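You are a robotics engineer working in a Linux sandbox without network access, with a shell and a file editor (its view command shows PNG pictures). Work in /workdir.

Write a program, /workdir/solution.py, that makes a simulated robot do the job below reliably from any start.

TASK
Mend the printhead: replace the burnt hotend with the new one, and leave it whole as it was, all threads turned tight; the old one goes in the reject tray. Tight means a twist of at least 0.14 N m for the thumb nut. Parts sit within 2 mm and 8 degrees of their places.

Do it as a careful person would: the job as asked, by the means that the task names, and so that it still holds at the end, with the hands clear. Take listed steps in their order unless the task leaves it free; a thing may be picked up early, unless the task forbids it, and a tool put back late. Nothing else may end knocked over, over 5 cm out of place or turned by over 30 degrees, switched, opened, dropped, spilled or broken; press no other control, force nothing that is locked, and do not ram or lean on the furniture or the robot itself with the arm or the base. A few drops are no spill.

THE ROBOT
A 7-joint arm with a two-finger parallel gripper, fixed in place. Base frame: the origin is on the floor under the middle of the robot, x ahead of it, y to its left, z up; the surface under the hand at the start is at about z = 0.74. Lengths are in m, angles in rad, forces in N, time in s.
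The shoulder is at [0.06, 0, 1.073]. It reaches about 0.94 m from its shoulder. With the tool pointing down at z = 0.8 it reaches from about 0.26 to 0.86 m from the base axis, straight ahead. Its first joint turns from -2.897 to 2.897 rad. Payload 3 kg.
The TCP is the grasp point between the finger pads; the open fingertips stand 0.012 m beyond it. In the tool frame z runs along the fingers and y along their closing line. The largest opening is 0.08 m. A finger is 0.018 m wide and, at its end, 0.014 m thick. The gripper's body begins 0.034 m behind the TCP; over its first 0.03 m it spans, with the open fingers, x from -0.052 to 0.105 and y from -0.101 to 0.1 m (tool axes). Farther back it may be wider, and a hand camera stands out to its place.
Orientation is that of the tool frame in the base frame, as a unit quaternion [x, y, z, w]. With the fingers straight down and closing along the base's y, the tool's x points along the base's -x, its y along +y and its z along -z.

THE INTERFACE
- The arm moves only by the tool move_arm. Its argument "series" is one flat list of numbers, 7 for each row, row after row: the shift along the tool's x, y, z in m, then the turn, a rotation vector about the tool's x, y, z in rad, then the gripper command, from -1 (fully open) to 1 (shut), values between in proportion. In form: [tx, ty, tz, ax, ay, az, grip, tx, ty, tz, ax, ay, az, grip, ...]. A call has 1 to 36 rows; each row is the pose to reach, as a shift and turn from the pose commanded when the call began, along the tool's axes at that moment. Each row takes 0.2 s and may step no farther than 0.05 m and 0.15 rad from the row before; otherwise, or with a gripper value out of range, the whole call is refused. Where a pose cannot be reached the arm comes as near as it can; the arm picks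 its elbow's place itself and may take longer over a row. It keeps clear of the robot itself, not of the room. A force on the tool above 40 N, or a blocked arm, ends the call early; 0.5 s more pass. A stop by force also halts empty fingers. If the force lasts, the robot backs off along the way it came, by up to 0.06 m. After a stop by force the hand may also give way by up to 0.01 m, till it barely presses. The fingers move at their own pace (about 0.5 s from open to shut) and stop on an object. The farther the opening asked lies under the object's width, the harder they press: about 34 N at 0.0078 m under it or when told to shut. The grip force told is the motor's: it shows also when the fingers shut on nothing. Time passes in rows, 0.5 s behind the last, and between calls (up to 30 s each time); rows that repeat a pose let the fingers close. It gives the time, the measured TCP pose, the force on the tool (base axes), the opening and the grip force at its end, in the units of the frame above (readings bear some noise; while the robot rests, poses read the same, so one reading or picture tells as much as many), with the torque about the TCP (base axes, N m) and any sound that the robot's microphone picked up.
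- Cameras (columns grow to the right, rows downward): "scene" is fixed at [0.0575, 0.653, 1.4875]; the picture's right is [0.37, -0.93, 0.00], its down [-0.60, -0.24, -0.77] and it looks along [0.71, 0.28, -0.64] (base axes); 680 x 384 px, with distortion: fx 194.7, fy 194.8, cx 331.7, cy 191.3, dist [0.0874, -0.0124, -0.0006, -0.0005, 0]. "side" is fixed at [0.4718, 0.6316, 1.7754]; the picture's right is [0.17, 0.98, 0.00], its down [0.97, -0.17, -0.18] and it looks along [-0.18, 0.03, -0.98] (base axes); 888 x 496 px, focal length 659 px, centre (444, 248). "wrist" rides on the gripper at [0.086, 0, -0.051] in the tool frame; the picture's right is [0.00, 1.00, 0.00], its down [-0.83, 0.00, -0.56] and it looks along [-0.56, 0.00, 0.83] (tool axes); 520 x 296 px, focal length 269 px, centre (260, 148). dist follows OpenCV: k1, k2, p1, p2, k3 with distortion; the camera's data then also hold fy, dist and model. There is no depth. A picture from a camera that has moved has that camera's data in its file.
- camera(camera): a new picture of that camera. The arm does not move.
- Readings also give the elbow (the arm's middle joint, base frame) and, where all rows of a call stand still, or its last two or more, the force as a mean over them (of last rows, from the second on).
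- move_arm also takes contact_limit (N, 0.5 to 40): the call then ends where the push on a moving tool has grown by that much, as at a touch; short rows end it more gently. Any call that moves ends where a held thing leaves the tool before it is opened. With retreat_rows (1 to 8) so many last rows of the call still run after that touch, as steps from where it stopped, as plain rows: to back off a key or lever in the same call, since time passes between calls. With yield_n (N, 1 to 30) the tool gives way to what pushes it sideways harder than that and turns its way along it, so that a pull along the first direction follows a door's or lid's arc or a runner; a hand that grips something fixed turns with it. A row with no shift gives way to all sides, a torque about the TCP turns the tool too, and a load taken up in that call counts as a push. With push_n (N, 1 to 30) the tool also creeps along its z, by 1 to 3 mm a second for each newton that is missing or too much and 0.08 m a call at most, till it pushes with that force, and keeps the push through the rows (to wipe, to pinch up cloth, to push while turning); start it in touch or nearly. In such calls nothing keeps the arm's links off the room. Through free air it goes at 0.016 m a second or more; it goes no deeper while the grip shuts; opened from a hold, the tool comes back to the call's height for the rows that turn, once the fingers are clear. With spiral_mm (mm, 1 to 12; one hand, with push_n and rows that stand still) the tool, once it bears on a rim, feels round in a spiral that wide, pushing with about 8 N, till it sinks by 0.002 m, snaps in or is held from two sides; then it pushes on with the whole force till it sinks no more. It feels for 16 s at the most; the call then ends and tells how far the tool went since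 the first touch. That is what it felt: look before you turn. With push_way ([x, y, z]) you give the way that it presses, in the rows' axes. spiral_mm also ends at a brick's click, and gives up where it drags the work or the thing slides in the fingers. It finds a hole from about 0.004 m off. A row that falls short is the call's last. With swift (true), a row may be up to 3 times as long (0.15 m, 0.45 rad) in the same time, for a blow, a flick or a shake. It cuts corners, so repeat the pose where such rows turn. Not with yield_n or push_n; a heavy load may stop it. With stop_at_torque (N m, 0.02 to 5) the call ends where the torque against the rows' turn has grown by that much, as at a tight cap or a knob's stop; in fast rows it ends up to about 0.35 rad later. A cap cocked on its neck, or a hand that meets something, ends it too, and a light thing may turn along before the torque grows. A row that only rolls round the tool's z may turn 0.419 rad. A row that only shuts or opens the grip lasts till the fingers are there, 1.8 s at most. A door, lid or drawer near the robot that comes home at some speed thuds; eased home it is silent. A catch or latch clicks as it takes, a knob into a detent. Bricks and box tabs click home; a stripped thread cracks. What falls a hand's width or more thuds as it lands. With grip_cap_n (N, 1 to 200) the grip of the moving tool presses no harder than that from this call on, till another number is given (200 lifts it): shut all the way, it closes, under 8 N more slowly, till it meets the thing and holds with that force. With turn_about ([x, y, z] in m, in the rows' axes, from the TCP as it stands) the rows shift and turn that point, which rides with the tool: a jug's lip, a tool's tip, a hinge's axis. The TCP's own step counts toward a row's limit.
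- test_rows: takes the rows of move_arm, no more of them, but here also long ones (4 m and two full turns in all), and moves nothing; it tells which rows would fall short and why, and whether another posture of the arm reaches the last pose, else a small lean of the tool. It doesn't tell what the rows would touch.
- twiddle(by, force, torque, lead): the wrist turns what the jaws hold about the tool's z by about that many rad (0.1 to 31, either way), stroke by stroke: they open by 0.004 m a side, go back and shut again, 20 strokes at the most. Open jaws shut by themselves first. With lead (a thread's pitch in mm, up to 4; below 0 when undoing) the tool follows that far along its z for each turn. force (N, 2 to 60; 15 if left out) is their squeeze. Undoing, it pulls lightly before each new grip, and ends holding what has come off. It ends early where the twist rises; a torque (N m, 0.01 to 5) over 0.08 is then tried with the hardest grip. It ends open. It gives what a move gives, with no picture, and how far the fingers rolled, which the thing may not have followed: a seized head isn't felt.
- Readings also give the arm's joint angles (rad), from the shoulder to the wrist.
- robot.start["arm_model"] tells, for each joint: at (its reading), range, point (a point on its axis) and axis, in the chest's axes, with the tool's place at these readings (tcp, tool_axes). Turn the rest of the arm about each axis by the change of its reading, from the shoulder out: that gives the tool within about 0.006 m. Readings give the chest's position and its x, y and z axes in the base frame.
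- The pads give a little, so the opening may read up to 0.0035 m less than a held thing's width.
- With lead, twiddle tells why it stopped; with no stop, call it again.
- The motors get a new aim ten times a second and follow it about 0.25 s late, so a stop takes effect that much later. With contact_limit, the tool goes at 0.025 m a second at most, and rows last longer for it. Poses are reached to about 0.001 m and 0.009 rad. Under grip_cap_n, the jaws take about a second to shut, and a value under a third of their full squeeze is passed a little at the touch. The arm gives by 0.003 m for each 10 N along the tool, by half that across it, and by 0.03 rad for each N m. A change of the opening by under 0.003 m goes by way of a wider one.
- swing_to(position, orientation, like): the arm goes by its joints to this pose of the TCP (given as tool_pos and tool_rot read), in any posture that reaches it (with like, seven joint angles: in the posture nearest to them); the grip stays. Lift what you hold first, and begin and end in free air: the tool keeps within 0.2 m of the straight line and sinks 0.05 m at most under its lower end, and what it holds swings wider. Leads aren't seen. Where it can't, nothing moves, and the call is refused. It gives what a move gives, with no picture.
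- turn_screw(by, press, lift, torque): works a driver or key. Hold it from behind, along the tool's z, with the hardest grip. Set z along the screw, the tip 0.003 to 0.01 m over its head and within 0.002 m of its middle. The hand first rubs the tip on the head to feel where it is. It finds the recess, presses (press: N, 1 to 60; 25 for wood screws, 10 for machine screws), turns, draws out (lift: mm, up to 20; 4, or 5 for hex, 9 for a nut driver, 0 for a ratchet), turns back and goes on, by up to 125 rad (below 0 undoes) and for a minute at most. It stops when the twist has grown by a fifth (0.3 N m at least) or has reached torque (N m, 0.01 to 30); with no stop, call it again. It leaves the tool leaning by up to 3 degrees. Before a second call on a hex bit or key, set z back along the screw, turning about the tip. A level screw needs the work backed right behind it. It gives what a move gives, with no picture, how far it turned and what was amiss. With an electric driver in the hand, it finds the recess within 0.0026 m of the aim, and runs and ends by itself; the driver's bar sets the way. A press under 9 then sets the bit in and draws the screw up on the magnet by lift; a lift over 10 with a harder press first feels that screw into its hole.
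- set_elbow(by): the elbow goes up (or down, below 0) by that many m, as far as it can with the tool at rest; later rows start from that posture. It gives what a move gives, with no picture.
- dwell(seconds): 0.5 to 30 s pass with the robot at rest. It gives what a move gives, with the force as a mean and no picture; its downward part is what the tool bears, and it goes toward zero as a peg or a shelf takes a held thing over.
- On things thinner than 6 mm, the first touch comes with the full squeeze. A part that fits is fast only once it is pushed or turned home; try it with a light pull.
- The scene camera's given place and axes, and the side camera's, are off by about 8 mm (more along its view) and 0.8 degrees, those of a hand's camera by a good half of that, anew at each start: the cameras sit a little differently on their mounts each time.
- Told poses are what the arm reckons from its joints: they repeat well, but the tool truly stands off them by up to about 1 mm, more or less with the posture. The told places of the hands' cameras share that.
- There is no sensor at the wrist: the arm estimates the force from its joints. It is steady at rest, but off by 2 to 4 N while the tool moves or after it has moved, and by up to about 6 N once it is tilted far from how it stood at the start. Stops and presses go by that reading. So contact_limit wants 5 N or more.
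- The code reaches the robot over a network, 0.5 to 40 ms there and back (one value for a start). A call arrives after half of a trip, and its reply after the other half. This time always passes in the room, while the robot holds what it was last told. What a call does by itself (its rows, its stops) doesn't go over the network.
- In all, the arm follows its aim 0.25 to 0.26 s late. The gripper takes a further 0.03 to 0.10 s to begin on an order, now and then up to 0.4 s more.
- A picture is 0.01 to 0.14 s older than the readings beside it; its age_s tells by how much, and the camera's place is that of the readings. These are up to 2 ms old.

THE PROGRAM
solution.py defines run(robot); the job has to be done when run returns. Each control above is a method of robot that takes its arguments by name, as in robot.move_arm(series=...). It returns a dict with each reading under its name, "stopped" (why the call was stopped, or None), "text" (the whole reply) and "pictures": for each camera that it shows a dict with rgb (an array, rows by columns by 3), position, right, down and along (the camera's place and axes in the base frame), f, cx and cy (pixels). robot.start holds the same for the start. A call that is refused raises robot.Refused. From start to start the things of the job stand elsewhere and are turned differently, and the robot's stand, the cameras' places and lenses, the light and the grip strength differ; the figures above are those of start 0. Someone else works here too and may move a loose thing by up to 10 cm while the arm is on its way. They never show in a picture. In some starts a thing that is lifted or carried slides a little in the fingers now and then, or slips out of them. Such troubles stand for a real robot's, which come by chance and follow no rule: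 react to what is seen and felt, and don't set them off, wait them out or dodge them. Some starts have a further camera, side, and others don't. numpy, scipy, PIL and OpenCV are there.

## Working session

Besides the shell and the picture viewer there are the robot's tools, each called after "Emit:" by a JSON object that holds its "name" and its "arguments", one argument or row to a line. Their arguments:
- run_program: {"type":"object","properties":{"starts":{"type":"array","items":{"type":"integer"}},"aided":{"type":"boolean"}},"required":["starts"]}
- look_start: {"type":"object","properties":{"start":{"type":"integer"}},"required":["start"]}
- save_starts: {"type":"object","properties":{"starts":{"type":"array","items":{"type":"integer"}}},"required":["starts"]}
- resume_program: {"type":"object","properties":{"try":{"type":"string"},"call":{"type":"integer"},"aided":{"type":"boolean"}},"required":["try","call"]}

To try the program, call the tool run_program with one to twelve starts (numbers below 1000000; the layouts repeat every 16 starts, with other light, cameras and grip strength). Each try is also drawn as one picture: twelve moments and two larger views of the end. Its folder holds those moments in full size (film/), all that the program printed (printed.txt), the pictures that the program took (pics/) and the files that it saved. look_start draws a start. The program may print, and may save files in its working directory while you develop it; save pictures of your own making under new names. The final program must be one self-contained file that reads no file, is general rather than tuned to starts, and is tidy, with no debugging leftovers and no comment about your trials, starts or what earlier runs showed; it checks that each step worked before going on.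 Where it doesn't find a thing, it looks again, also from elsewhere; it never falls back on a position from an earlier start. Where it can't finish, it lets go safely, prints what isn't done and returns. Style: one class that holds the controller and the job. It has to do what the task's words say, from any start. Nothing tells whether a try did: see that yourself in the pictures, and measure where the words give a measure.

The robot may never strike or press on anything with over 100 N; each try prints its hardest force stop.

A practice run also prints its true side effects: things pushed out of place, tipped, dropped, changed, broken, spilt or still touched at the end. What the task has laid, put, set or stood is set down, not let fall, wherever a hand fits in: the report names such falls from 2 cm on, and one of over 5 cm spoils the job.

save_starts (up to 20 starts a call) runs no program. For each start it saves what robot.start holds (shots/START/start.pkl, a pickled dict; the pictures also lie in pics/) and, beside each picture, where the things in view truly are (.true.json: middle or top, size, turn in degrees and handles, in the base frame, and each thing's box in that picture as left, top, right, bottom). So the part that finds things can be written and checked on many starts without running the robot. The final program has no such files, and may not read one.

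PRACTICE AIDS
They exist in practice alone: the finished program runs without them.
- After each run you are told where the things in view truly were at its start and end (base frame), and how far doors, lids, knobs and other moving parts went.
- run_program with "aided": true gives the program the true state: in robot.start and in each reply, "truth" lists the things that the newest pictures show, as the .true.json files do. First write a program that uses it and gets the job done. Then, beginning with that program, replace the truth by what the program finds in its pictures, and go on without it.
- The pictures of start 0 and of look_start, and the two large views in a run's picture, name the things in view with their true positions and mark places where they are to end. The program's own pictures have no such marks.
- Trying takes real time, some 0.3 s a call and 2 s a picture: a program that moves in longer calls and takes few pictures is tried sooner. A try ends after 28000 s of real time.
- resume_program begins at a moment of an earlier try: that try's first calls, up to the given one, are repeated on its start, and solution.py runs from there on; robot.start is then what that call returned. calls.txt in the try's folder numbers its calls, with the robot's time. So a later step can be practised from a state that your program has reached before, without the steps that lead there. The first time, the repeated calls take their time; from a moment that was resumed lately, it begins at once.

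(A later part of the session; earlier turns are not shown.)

```bash
cd /workdir; cat src/c_job.py | sed -n 420,730p
```

```text
        part.sure = support > 0.45 and agreement(view, part, placed, others) > 0.25
        if part.sure:
            part.placed = placed
        return part.sure

    def inspect(self, part):
        """Measures how the part sits in the fingers, and returns the picture."""
        view = self.picture()
        tool = self.measured()
        placed, support = refine([view], part.model, tool @ self.grasp.in_hand, (1, 0.2, 0.4, 0.3, 2, 0.3),
                                 reaches=(4, 3, 2, 1.5), axes=tool @ pose((0, 0, 8 * MM)))
        if support > 0.4:
            self.grasp.in_hand = inverse(tool) @ placed
        view.fingers.append((part.model, tool @ self.grasp.in_hand))
        return view

    # ---- picking up and setting down

    def choose(self, options, part, in_head=False):
        """The cheapest of the options whose tool pose is in reach and has room, on the way in too."""
        ground = self.ground(part)
        best = (np.inf, None)
        for option in sorted(options, key=lambda option: option.cost):
            tool, cost = option.tool, option.cost
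            if cost >= best[0] or lean_of(tool) > 48 * DEG or not reachable(tool, 0.72 if in_head else 0.712):
                continue
            way = [backed(tool, length) for length in (0, 0.015, 0.04, 0.08)]
            room = min(gap(ground, ground.wide, stage, HAND) for stage in way)
            if room < 2 * MM and not in_head:
                continue
            if not in_head:
                fingers = finger_points(option.width, opening_for(option.width))
                if min(gap(ground, ground.tight, stage, fingers) for stage in way) < 0.7 * MM:
                    continue
                cost += 0.7 * (gap(ground, ground.wide, tool, fingers) < 0)
            cost += 100 * max(0.0, 0.01 - room) + 0.05 * abs(tool_state(tool)[3] - self.facing_near(tool))
            cost += sum(1.5 for failed in self.failed_grasps
                        if distance(tool, failed) < 0.006 and angle_between(tool, failed) < 0.25)
            if cost < best[0]:
                best = (cost, option)
        return best[1]

    def facing_near(self, tool):
        return bearing_of(tool)

    def plan_grasp(self, part):
        """A grip that suits the head if there is one, or else one that lets the part be set down better."""
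        if part.seated:
            return self.choose(usual_grasps(part), part, in_head=True)
        seat = self.head @ part.seat
        usual = [grasp for grasp in usual_grasps(part) if lean_of(grasp.tool) < 14 * DEG and any(
            reachable(seat @ spin @ inverse(grasp.in_hand), 0.72) for spin in part.spins)]
        grasp = self.choose(usual, part)
        if grasp is None or sum(distance(grasp.tool, failed) < 0.006 for failed in self.failed_grasps) > 1:
            others = [other for other in other_grasps(part) if reachable(other.tool)]
            for other in others:
                other.cost += stance_costs(part, other).min()
            grasp = self.choose(others, part) or grasp
        if grasp is None:
            raise RuntimeError(f"the fingers have no room at the {part.name}")
        return grasp

    def fetch(self, part):
        """Gets the part into a grip that suits the head, setting it down upright in between if need be."""
        for _ in range(5):
            if self.held is None:
                if not part.sure:
                    self.locate(part)
                seat = self.head @ part.seat
                if np.linalg.norm((part.placed - seat)[:2, 3]) < 1.5 * MM and part.placed[2, 2] > 0.995 and (
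                        part.placed[2, 3] - seat[2, 3] < part.short + 1.5 * MM):
                    part.seated, part.placed = True, seat
                    return
                self.pick(part, self.plan_grasp(part))
            if self.grasp.usual:
                return
            self.set_down(part, self.free_spots(part))
        raise RuntimeError(f"the {part.name} does not come to lie upright")

    def pick(self, part, grasp):
        if part.seated and part in self.nuts:
            self.unscrew(part, grasp)
        else:
            self.take_hold(part, grasp)
        if self.move(raised(self.tool(), part.entry + 4 * MM), step=3 * MM, contact_limit=20.0):
            raise RuntimeError(f"the {part.name} is caught")
        part.seated = False
        self.inspect(part)

    def take_hold(self, part, grasp):
        self.travel(backed(grasp.tool, 0.03 if part.seated else 0.08))
        self.open(opening_for(grasp.width))
        if not part.seated:
            before = part.placed
            if not self.confirm(part, self.picture()):
                raise RuntimeError(f"the {part.name} is not where it was")
            if part in self.nuts:
                part.placed = shifted(before, part.placed[:3, 3] - before[:3, 3])
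            grasp.tool = part.placed @ inverse(before) @ grasp.tool
            self.move(backed(grasp.tool, 0.03))
        self.failed_grasps.append(grasp.tool)
        self.sync()
        if self.feel(backed(grasp.tool, 6 * MM), 2.5 * MM):
            self.back_out(part, "the fingers met something on the way in")
        self.aim(backed(grasp.tool, 6 * MM), 0.5 * MM)
        if self.feel(grasp.tool) and distance(self.measured(), grasp.tool) > 1.5 * MM:
            self.back_out(part, "the fingers met something on the way in")
        grasp.gripped = self.shut(part.squeeze)
        if abs(grasp.gripped + 1 * MM - grasp.width) > (3 * MM if grasp.usual else 6 * MM):
            self.open(opening_for(grasp.width))
            self.back_out(part, f"the fingers missed the {part.name}")
        self.failed_grasps.pop()
        error = apply(inverse(grasp.tool), self.measured()[:3, 3])
        grasp.in_hand = shifted(grasp.in_hand, -error * [1, 0, 1])
        self.held, self.grasp = part, grasp

    def back_out(self, part, reason):
        part.sure = part.seated
        self.move(backed(self.tool(), 0.04), step=0.01)
        raise RuntimeError(reason)

    def free_spots(self, part):
        """Places on the bare bench with room for the part, each with its cost."""
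        ground = self.ground(part)
        room = cv2.distanceTransform((ground.exact < 0.5 * MM).astype(np.uint8), cv2.DIST_L2, 5) * MM
        spots = grid(np.arange(-0.27, 0.28, 0.015), np.arange(-0.28, 0.0, 0.015), [0.0])
        radius = np.linalg.norm((part.model.corners - part.model.middle)[:, :2], axis=1).max()
        spare = room[map_cells(spots)] - max(radius + 0.012, 0.035)
        places = apply(self.head, spots)
        costs = 8 * np.hypot(1.3 * spots[:, 0], spots[:, 1]) + 50 * np.maximum(0.0, 0.015 - spare)
        if part is not self.new and self.new.sure and not self.new.seated:
            costs += 30 * np.maximum(0.0, radius + 0.08 - np.linalg.norm(places - self.new.placed[:3, 3], axis=1))
        return [(costs[k], places[k]) for k in np.argsort(costs) if spare[k] > 0][:120]

    def plan_placing(self, part, spots):
        grasp, options = self.grasp, []
        costs = stance_costs(part, grasp)
        for k, turn in product(np.argsort(costs)[:3], np.arange(12) * 30 * DEG):
            tool = tool_pose([0, 0, 0, self.facing() + turn, *TILTS[k]])
            placed = tool @ grasp.in_hand
            foot = np.r_[apply(placed, part.model.middle)[:2], apply(placed, part.model.corners)[:, 2].min()]
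            twist = min(angle_between(placed @ spin, self.head) for spin in part.spins)
            options += [Record(tool=shifted(tool, spot - foot), width=grasp.width, cost=costs[k] + cost + 0.2 * twist)
                        for cost, spot in spots]
        option = self.choose(options, part)
        if option is None:
            raise RuntimeError(f"there is no room to set down the {part.name}")
        return option.tool

    def set_down(self, part, spots, check=None):
        tool = self.plan_placing(part, spots)
        placed = tool @ self.grasp.in_hand
        self.travel(raised(tool, 0.034))
        view = self.inspect(part)
        if check is not None:
            check(view)
        lowest = [apply(matrix, part.model.corners)[:, 2].min() for matrix in (placed, tool @ self.grasp.in_hand)]
        tool = raised(tool, lowest[0] - lowest[1])
        touched = self.feel(raised(tool, 6 * MM), 2.5 * MM)
        if touched and check is None:
            cv2.circle(self.bench, tuple(map(int, map_cells(apply(inverse(self.head), placed[:3, 3]))[::-1])),
                       25, 0.028, -1)
        if touched:
            self.move(raised(tool, 0.04), step=0.01)
            raise RuntimeError(f"something is in the way under the {part.name}")
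        self.feel(raised(tool, -4 * MM))
        self.release(part)
        part.sure = self.grasp.usual

    def release(self, part):
        part.placed = self.measured() @ self.grasp.in_hand
        self.move(raised(self.tool(), 0.2 * MM))
        self.open(opening_for(self.grasp.width))
        self.move(backed(self.tool(), 0.025), step=0.008)

    # ---- building up

    def insert(self, part):
        """Lowers the part onto its guides, and tries a little to each side while it does not go on."""
        seats = [self.head @ part.seat @ spin for spin in part.spins]
        options = [Record(tool=seat @ inverse(self.grasp.in_hand), seat=seat, cost=0.0) for seat in seats]
        seat = self.choose(options, part, in_head=True).seat
        hover = part.entry + 3 * MM
        self.travel(raised(seat @ inverse(self.grasp.in_hand), hover + 4 * MM))
        for x, y in ((0, 0), (0, 0.7), (0, -0.7), (0.7, 0), (-0.7, 0), (0, 1.4), (0, -1.4), (1.3, 0), (-1.3, 0)):
            view = self.inspect(part)
            head, _ = refine([view], self.assembly(), self.head, (0.4, 0.4, 0.01, 0.01, 0.01, 0.1), reaches=(3, 2, 1.5))
            tool = head @ pose((x * MM, y * MM, 0)) @ inverse(self.head) @ seat @ inverse(self.grasp.in_hand)
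            self.aim(raised(tool, hover))
            self.feel(raised(tool, part.short - (0 if part.shallower else 2 * MM)))
            if self.measured()[2, 3] - tool[2, 3] < part.short + 1.5 * MM:
                self.release(part)
                part.seated, part.placed = True, self.head @ part.seat
                return
            self.move(raised(self.tool(), hover + tool[2, 3] - self.measured()[2, 3]), step=3 * MM)
        self.grasp.usual = False
        raise RuntimeError(f"the {part.name} does not go into its place")

    def press_home(self, part):
        excess = self.touch_top(part, 6 * MM)
        seat = part.placed
        seen = self.confirm(part, self.look(apply(seat, part.model.middle), 0.15, self.facing()))
        if abs(excess) > 1.3 * MM or not seen or distance(part.placed, seat) > 1.5 * MM:
            part.seated = part.sure = False
            raise RuntimeError(f"the {part.name} does not sit in its place")
        part.placed = seat

    # ---- the thumb nuts

    def stroke_range(self, tool):
        """The longest range of yaws through which the hand can turn about this pose."""
        ground = self.ground()
        yaws = bearing_of(tool) - np.linspace(WRIST_ROLL[1] - 0.15, WRIST_ROLL[0] + 0.15, 41)
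        free = [gap(ground, ground.wide, tool_pose([*tool[:3, 3], yaw, 0, 0]), HAND) > 2 * MM for yaw in yaws]
        runs, _ = ndimage.label(free)
        if not runs.any():
            raise RuntimeError("the hand has no room to turn")
        longest = yaws[runs == np.bincount(runs[runs > 0]).argmax()]
        return longest[0], longest[-1]

    def straddle(self, nut, rise, yaw):
        """Puts the open fingers round the nut, which stands so much above its seat."""
        tool = tool_pose([*(self.head @ nut.seat @ nut.grip)[:3, 3] + (0, 0, rise), yaw, 0, 0])
        self.travel(raised(tool, 0.025))
        self.open(opening_for(nut.width) + 2 * MM)
        self.sync()
        if self.feel(raised(tool, 2 * MM), 2.5 * MM):
            self.back_out(nut, "the fingers met something on the way in")
        self.aim(tool, 0.4 * MM)

    def stroke(self, nut, yaw, force):
        """Grips the nut and turns it to the yaw; returns by how much that raises it."""
        if abs(self.shut(force) + 1 * MM - nut.width) > 3 * MM:
            self.open(opening_for(nut.width))
            nut.seated = False
            self.back_out(nut, f"the {nut.name} is not between the fingers")
        rise = (yaw - self.state[3]) * THREAD_PITCH / (2 * np.pi)
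        self.roll(yaw)
        return rise

    def wind_back(self, nut, yaw, rise):
        self.open(opening_for(nut.width) + 2 * MM)
        self.move(raised(self.tool(), rise))
        self.roll(yaw)

    def nut_rise(self, nut):
        """How far the nut is seen above its seat."""
        seat = self.head @ nut.seat
        view = self.look(apply(seat, (0, 0, 0.02)), 0.13, self.facing(), without=nut)
        head, _ = refine([view], self.assembly([self.cowl]), self.head, (0.4, 0.4, 0.01, 0.01, 0.01, 0.1),
                         [(other.model, other.placed) for other in self.nuts if other.seated], (3, 2, 1.5))
        fits = [refine([view], NUT, raised(head @ nut.seat, rise * MM), (0.2, 0.2, 2, 0.1, 0.1, 0.1),
                       self.things(nut), (3, 2, 1.5)) for rise in range(0, 11, 2)]
        placed, support = max(fits, key=lambda fit: fit[1])
        if support < 0.4:
            nut.seated = nut.sure = False
            raise RuntimeError(f"the {nut.name} is not seen on its stud")
        nut.placed = raised(seat, placed[2, 3] - seat[2, 3])
        return placed[2, 3] - seat[2, 3]

    def unscrew(self, nut, grasp):
        """Turns the nut stroke by stroke until a light pull finds it free, and keeps hold of it."""
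        rise = max(0.0, self.nut_rise(nut))
        first, last = self.stroke_range(grasp.tool)
        self.straddle(nut, rise, first)
        for count in range(int(70 / (last - first)) + 1):
            gain = self.stroke(nut, last, 200 if count == 0 else nut.squeeze)
            gain = min(gain, max(0.0, THREAD_LENGTH - rise))
            rise += gain
            if rise >= THREAD_LENGTH - 0.01 * MM:
                tool = self.tool()
                if not self.feel(raised(tool, 5 * MM)):
                    grasp.gripped = self.reading["width"]
                    grasp.in_hand = shifted(grasp.in_hand, (0, 0, -gain))
                    self.held, self.grasp = nut, grasp
                    return
                self.move(tool, step=2 * MM)
            self.wind_back(nut, first, gain)
        self.back_out(nut, f"the {nut.name} does not come off")

    def tighten(self, nut):
        """Runs the nut down with a light grip, then twists it tight and sees that it is all the way down."""
        first, last = self.stroke_range(self.head @ nut.seat @ nut.grip)
        tight = False
        for _ in range(7):
            rise = self.nut_rise(nut)
            if tight and rise < 0.8 * MM:
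                return
            if tight:
                break
            if rise > 1.0 * MM:
                self.straddle(nut, rise, last)
                while rise > 0.6 * MM:
                    turn = min(last - first, (rise - 0.3 * MM) * 2 * np.pi / THREAD_PITCH)
                    gain = self.stroke(nut, last - turn, 16)
                    self.wind_back(nut, last if rise + gain > 0.6 * MM else self.state[3], gain)
                    rise += gain
            else:
                self.straddle(nut, max(rise, 0.0), (first + last) / 2)
                self.reading = self.robot.twiddle(by=8.0, force=20.0, torque=TIGHT, lead=THREAD_PITCH / MM)
                tight = "rose to the torque asked for" in self.reading["text"]
                self.jaws = self.reading["width"]
                self.sync()
            self.move(raised(self.tool(), 0.025), step=0.008)
        self.pick(nut, self.plan_grasp(nut))
        raise RuntimeError(f"the {nut.name} did not run down its thread")


def run(robot):
    PrintheadRepair(robot).run()
```

```bash
cd /workdir; cat src/b_plan.py; cat dev/rec.py
```

```text
# ---------------------------------------------------------------- the arm and the hand

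BENCH = 0.74
SHOULDER = np.array([0.06, 0.0, 1.073])
WRIST_ROLL = (-3.35, 1.8)
TIP = 12.7 * MM
WIDEST = 0.08
DOWN = pose(turn=(0, np.pi, 0))
HALF_TURN = pose(turn=(0, 0, np.pi))
CAMERA = np.array([0.086, 0.0, -0.05])
SIGHT = np.array([-0.56, 0.0, 0.83])


def grid(*spans):
    return np.stack(np.meshgrid(*spans), -1).reshape(-1, len(spans))


def ring(radius, z):
    return [(radius * np.cos(a), radius * np.sin(a), z) for a in np.arange(0, 2 * np.pi, 0.2)]


HAND = MM * np.concatenate(
    [grid(np.linspace(-33, 33, 9), np.linspace(-103, 103, 25), [-34]),
     grid([-33, 33], np.linspace(-103, 103, 9), [-65, -100]), grid([-52], [-30, 0, 30], [-45, -100]),
     grid(np.linspace(40, 106, 9), np.linspace(-18, 18, 5), [-34]), grid([106], [-18, 18], [-75]),
     ring(90, -130), ring(90, -210)])


def finger_points(width, opening):
    """Points on the fingers' lower faces, over their whole way from the opening to the width."""
    across = np.linspace(-9 * MM, 9 * MM, 7)
    ends = grid(across, np.linspace(width / 2, opening / 2 + 14 * MM, 8), [TIP])
    backs = grid(across, [opening / 2 + 14 * MM], np.linspace(-0.034, TIP, 9))
    backs[:, 1] += 0.4 * (TIP - backs[:, 2])
    finger = np.r_[ends, backs]
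    return np.r_[finger, finger * [1, -1, 1]]


def tool_pose(state):
    """The pose for a state: position, yaw about the vertical, and tilt about the tool's x and y."""
    return pose(state[:3], (0, 0, state[3])) @ DOWN @ pose(turn=(state[4], state[5], 0))


def wrist_of(tool):
    return tool[:3, 3] - 0.207 * tool[:3, 2] - SHOULDER


def bearing_of(tool):
    wrist = wrist_of(tool)
    return np.arctan2(wrist[1], wrist[0])


def wrist_roll(tool):
    middle = np.mean(WRIST_ROLL)
    return middle + (bearing_of(tool) - heading(tool @ DOWN) - middle + np.pi) % (2 * np.pi) - np.pi


def tool_state(tool):
    yaw = bearing_of(tool) - wrist_roll(tool)
    tilt = cv2.Rodrigues((DOWN @ pose(turn=(0, 0, -yaw)) @ tool)[:3, :3].copy())[0].ravel()
    return np.r_[tool[:3, 3], yaw, tilt[:2]]


def reachable(tool, limit=0.712):
    wrist = wrist_of(tool)
    along = wrist @ tool[:3, 2]
    stretch = np.hypot(along, np.linalg.norm(wrist - along * tool[:3, 2]) - 0.088)
    return (stretch < limit and np.hypot(*wrist[:2]) > 0.3
            and WRIST_ROLL[0] < wrist_roll(tool) < WRIST_ROLL[1])


def lean_of(tool):
    return np.arccos(np.clip(-tool[2, 2], -1, 1))


def backed(tool, length):
    return tool @ pose((0, 0, -length))


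def raised(tool, height):
    return shifted(tool, (0, 0, height))


# ---------------------------------------------------------------- the height map, in the head's frame

MAP_X = np.arange(-450, 450) * MM
MAP_Y = np.arange(-400, 350) * MM


def map_cells(points):
    columns = np.clip(np.round((points[..., 0] - MAP_X[0]) / MM).astype(int), 0, len(MAP_X) - 1)
    rows = np.clip(np.round((points[..., 1] - MAP_Y[0]) / MM).astype(int), 0, len(MAP_Y) - 1)
    return rows, columns


def disc(radius):
    return cv2.getStructuringElement(cv2.MORPH_ELLIPSE, (2 * radius + 1,) * 2)


def chart_bench(views, head, things):
    """Heights of all but the known things: none on bare wood, a slope for the leaflet, a step elsewhere."""
    points = apply(head, grid(MAP_X, MAP_Y, [0.0])).reshape(len(MAP_Y), len(MAP_X), 3)
    bare = np.zeros(points.shape[:2], bool)
    paper = np.zeros_like(bare)
    for view in views:
        known, covered = silhouettes(view, things, 4), silhouettes(view, view.fingers, 5)
        wood = cv2.morphologyEx(((view.labels == WOOD) | known).astype(np.uint8), cv2.MORPH_CLOSE, disc(1))
        sheet = cv2.morphologyEx(((view.labels == STEEL) & ~known & ~covered).astype(np.uint8),
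                                 cv2.MORPH_OPEN, disc(3))
        pixels = project(view, points).astype(np.float32)
        bare |= cv2.remap(cv2.erode(wood * ~covered, disc(1)), pixels, None, cv2.INTER_NEAREST) > 0
        paper |= cv2.remap(sheet, pixels, None, cv2.INTER_NEAREST) > 0
    behind = np.maximum.accumulate(paper & (MAP_Y > 0.03)[:, None], axis=0).astype(np.uint8)
    behind = cv2.morphologyEx(behind, cv2.MORPH_CLOSE, np.ones((1, 121), np.uint8))
    return np.maximum(~bare * 0.028, np.minimum(2 * MM * behind.cumsum(0), 0.28)).astype(np.float32)


def add_things(bench, head, things):
    heights = np.zeros_like(bench)
    solids = [apply(inverse(head) @ placed, solid.corners) for model, placed in things for solid in model.solids]
    for corners in sorted(solids, key=lambda corners: corners[:, 2].max()):
        hull = cv2.convexHull(np.stack(map_cells(corners)[::-1], 1).astype(np.int32))
        cv2.fillConvexPoly(heights, hull, float(corners[:, 2].max()))
    heights = np.maximum(heights, bench)
    return Record(back=inverse(head), exact=heights, tight=cv2.dilate(heights, disc(1)),
                  wide=cv2.dilate(heights, disc(5)))


def gap(ground, heights, tool, points):
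    """The least height of the tool's points above one of the ground's maps."""
    local = apply(ground.back @ tool, points)
    return (local[:, 2] - heights[map_cells(local)]).min()


# ---------------------------------------------------------------- the parts and the ways to hold them

THREAD_PITCH = 0.8 * MM
THREAD_LENGTH = 4.9 * MM
TIGHT = 0.28


def turns(axis, count, whole=2 * np.pi):
    return [pose(turn=np.eye(3)[axis] * whole * k / count) for k in range(count)]


def pinch(centre, axis, width, depths, flat=True, cost=0.0):
    """A way to grip, in mm: where, the closing line, and how far beyond that point the fingertips may go."""
    return Record(centre=np.multiply(centre, MM), axis=np.asarray(axis, float), width=width * MM,
                  depths=np.multiply(depths, MM), flat=flat, cost=cost)


def round_pinches(centre, axis, width, depths, cost=0.0):
    return [pinch(centre, turn[:3, 0], width, depths, False, cost) for turn in turns(axis, 24, np.pi)]


def make_part(name, model, colour, seat, grip, width, squeeze, entry, pinches, lies, twins,
              across=np.pi / 2, short=0.0, shallower=0.0, spins=1):
    """A part of the head, in mm.

    grip is where the fingertips go on it, and across the hand's yaw there; in the head they stay
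    shallower by so much. It meets its guides entry above its seat, and is let go short above it.
    lies are the ways that it may lie, and twins the turns that leave its shape the same.
    """
    tool = pose(np.multiply(grip, MM) + [0, 0, TIP], (0, 0, across)) @ DOWN
    return Record(name=name, model=model, colour=colour, seat=pose(np.multiply(seat, MM)), grip=tool,
                  width=width * MM, squeeze=squeeze, entry=entry * MM, short=short * MM,
                  shallower=shallower * MM, pinches=pinches, lies=lies, twins=twins, spins=turns(2, spins),
                  placed=None, seated=False, sure=False)


def make_parts():
    x, y, z = np.eye(3)
    nuts = [make_part(name, NUT, BLACK, (*stud, 46.4), (0, 0, 16.8), 21.4, 20, 10.6,
                      round_pinches((0, 0, 23), 2, 21.4, (6, 3)),
                      [np.eye(4), pose(turn=103 * DEG * x), pose(turn=np.pi * x)], turns(2, 12),
                      short=THREAD_LENGTH / MM, spins=12)
            for name, stud in zip(("front thumb nut", "rear thumb nut"), STUDS)]
    cowl = make_part("cowl", COWL, TEAL, (0, 0, 42), (0, 0, 5.3), 52.8, 20, 15,
                     [pinch((0, offset, 9.5), x, 52.8, (4, 0), cost=abs(offset) / 10) for offset in (0, 5, -5)],
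                     turns(0, 2), turns(2, 2))
    fan = make_part("fan", FAN, BLACK, (0, -7, 47.3), (0, 0, 2.5), 39.6, 18, 6.7,
                    [pinch((0, 0, 5), axis, width, (2.5, 0)) for axis, width in ((x, 39.6), (y, 39.6), (z, 10))],
                    turns(0, 2), turns(2, 4))
    clamp = make_part("clamp", CLAMP, ORANGE, (0, 21, 37), (0, 0, 8), 11.8, 18, 10.4,
                      [pinch((0, 0, 6.5), axis, width, (3, 0)) for axis, width in ((x, 43.8), (y, 11.8), (z, 13))],
                      turns(0, 4), turns(2, 2), across=0.0, short=2.8, shallower=2.4)
    holds = [pinch((0, -0.9, 0), y, 62.2, (6, 4), cost=0.6)]
    holds += [pinch((0, -21.5, 0), axis, width, (4, 2, 0), cost=0.4) for axis, width in ((x, 20), (z, 15.6))]
    for offset in (-5, 3):
        holds += round_pinches((0, offset, 0), 1, 22, (4, 2.5), abs(offset + 5) / 20)
    burnt, new = (make_part(name, model, colour, (0, 0, 36), (0, -5, -3.2), 22, 25, 6, holds,
                            turns(1, 6, np.pi), turns(1, 2))
                  for name, model, colour in (("burnt hotend", BURNT_HOTEND, BLACK), ("new hotend", NEW_HOTEND, RED)))
    return nuts, cowl, fan, clamp, burnt, new


def rests_of(model, lies, floors, count=24):
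    """The model in each of its lies, at several yaws, with its lowest point on each floor."""
    turned = [spin @ lie for lie in lies for spin in turns(2, count)]
    return [raised(rest, floor - apply(rest, model.corners)[:, 2].min()) for floor in floors for rest in turned]


def usual_grasps(part):
    """The grips in which the part can go into the head or come out of it."""
    lift = part.shallower if part.seated else 0.0
    grips = [spin @ raised(part.grip, lift) @ flip for spin in part.spins for flip in (np.eye(4), HALF_TURN)]
    return [Record(tool=part.placed @ grip, in_hand=inverse(grip), width=part.width, cost=0.0, usual=True)
            for grip in grips]


def other_grasps(part):
    """Any grips on the part where it lies; flat faces are taken to turn square to the pads."""
    grasps = []
    for hold in part.pinches:
        centre, axis = apply(part.placed, hold.centre), part.placed[:3, :3] @ hold.axis
        if abs(axis[2]) > (0.5 if hold.flat else 0.27):
            continue
        level = unit(axis * [1, 1, 0]) if hold.flat else axis
        squared = pose(centre, np.cross(axis, level)) @ pose(-centre) @ part.placed
        for sign, pitch, (rank, depth) in product(SIDES, (-20, -10, 0, 12, 24, 36, 45), enumerate(hold.depths)):
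            tool = pose(centre)
            along = unit(level * level[2] - [0, 0, 1])
            tool[:3, :3] = np.c_[np.cross(sign * level, along), sign * level, along]
            tool = backed(tool @ pose(turn=(0, pitch * DEG, 0)), TIP - depth)
            grasps.append(Record(tool=tool, in_hand=inverse(tool) @ squared, width=hold.width, usual=False,
                                 cost=hold.cost + 0.4 * rank + 1.5 * lean_of(tool)))
    return grasps


TILTS = grid(np.arange(-15, 16, 5), np.arange(-20, 46, 5)) * DEG
UPWARDS = np.array([tool_pose([0, 0, 0, 0, *tilt])[2, :3] for tilt in TILTS])


def stance_costs(part, grasp):
    """For each tilt of the hand, how badly it suits to set the part down upright; endless where it can't."""
    bottom = (apply(grasp.in_hand, part.model.corners) @ UPWARDS.T).min(0)
    fingers = (finger_points(grasp.width, grasp.width + 0.01) @ UPWARDS.T).min(0)
    clear = (fingers > bottom + 1.5 * MM) & ((HAND @ UPWARDS.T).min(0) > bottom + 5 * MM)
    upright = np.max([UPWARDS @ (grasp.in_hand @ twin)[:3, 2] for twin in part.twins], axis=0)
    return np.where(clear, 6 * np.arccos(np.clip(upright, -1, 1)) + np.linalg.norm(TILTS, axis=1), np.inf)


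def opening_for(width):
    return min(width + 0.011, WIDEST)


# ======== development recorder (not part of the final program) ========
import pickle as _pickle, traceback as _tb, time as _time, zlib as _zlib
_out=[None]
def _p(*a):
    if _out[0] is None: _out[0]=open('trace.txt','w')
    print(*a,file=_out[0],flush=True)
def _f(v):
    if isinstance(v,np.ndarray) and v.shape==(4,4):
        H=_job[0].head if _job[0] is not None and _job[0].head is not None else np.eye(4); L=inverse(H)@v
        if L[2,2]<-0.6: return 'tool(%s yaw %.1f lean %.1f)'%((L[:3,3]*1000).round(1).tolist(),np.degrees(heading(L@DOWN)),np.degrees(lean_of(L)))
        return 'pose(%s zxy %s)'%((L[:3,3]*1000).round(1).tolist(),Rotation.from_matrix(L[:3,:3]).as_euler('ZXY',degrees=True).round(1).tolist())
    if isinstance(v,Record):
        if hasattr(v,'name'): return v.name
        if hasattr(v,'tool'): return 'G(%s w%.1f c%.2f %s)'%(_f(v.tool),getattr(v,'width',0)*1000,v.cost,getattr(v,'usual',''))
        return '.'
    if isinstance(v,(float,np.floating)): return '%.4g'%v
    if isinstance(v,tuple): return '('+', '.join(map(_f,v))+')'
    if isinstance(v,np.ndarray) and v.size<10: return str(v.round(4).tolist())
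    if isinstance(v,(list,np.ndarray)): return '[%d]'%len(v)
    return str(v)[:40]
_job=[None]; _depth=[0]; _n=[0,0]
def _wrap(fn,name,pre,args=True):
    def w(*a,**k):
        s=', '.join(_f(x) for x in a if x is not _job[0]) if args else ''
        if pre: _p('  '*_depth[0]+f'> {name}({s}) call {_n[0]}')
        _depth[0]+=1
        try: r=fn(*a,**k)
        except Exception as e:
            _p('  '*(_depth[0]-1)+f'! {name}: {e}'); raise
        finally: _depth[0]-=1
        if not pre or r is not None:
            extra=''
            if name in('feel','aim'):
                e=inverse(_job[0].head)[:3,:3]@(_job[0].measured()-a[1])[:3,3]*1000
                extra=f' err {e.round(2).tolist()} {np.degrees(angle_between(_job[0].measured(),a[1])):.2f} F {_job[0].reading["contact_force"]}'
            if name=='inspect':
                L=_job[0].grasp.in_hand; extra=f' in_hand {(L[:3,3]*1000).round(2).tolist()} {(Rotation.from_matrix(L[:3,:3]@DOWN[:3,:3]).as_euler("xyz",degrees=True)).round(1).tolist()}'
            _p('  '*_depth[0]+f'{name}({s if not pre else ""}) = {_f(r)}{extra}'+(f' pic {_n[1]-1}' if name in('look','inspect','confirm') else ''))
        return r
    return w
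def _trace():
    for n in 'survey take_off discard fit fetch pick take_hold set_down insert press_home unscrew tighten locate measure touch_top calibrate find_tray nut_rise find_head withdraw'.split():
        if hasattr(PrintheadRepair,n): setattr(PrintheadRepair,n,_wrap(getattr(PrintheadRepair,n),n,True))
    for n in 'feel aim shut look plan_grasp plan_placing confirm inspect stroke_range lies_in_tray'.split():
        if hasattr(PrintheadRepair,n): setattr(PrintheadRepair,n,_wrap(getattr(PrintheadRepair,n),n,False))
    g=globals(); r0=g['refine']; g['agreement']=_wrap(g['agreement'],'agreement',False,False); rec=g['recognise']; bf=g['best_fit']; rt=_wrap(r0,'refine',False,False)
    def quiet(fn):
        def w(*a,**k):
            old=g['refine'],g['best_fit']; g['refine'],g['best_fit']=r0,bf
            try: return fn(*a,**k)
            finally: g['refine'],g['best_fit']=old
        return w
    g['recognise']=_wrap(quiet(rec),'recognise',False); g['best_fit']=_wrap(quiet(bf),'best_fit',False,False); g['refine']=rt
class _Rec:
    def __init__(s,r): s._r=r; s.Refused=r.Refused; s.start=r.start; s.log=[('start',{},r.start)]
    def __getattr__(s,n):
        def f(**k):
            try: o=getattr(s._r,n)(**k)
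            except s.Refused as e: s.log.append((n,k,str(e))); raise
            s.log.append((n,k,o)); _n[0]+=1; _n[1]+=n=='camera'
            known=('time','tool_pos','tool_rot','contact_force','moment','width','gripper_force','joint','elbow','chest','stops so','mean force')
            x=[l for l in o['text'].split('\n') if l and not l.startswith(known) and "row's line" not in l]
            if x and n!='camera': _p('  '*_depth[0]+f'# {n} call {_n[0]} t {o.get("time")} w {o.get("width")} {x}')
            return o
        return f
def run(robot):
    _trace(); r=_Rec(robot); _job[0]=PrintheadRepair(r)
    try: _job[0].run()
    except Exception: print(_tb.format_exc()); _p(_tb.format_exc())
    finally:
        _p('end time',_job[0].reading.get('time'),'head',_job[0].head[:3,3] if _job[0].head is not None else None,'corr',(_job[0].correction[:3,3]*1000).round(1))
        if not getattr(robot,'replay',False): _pickle.dump(r.log,open('log.pkl','wb'))
```

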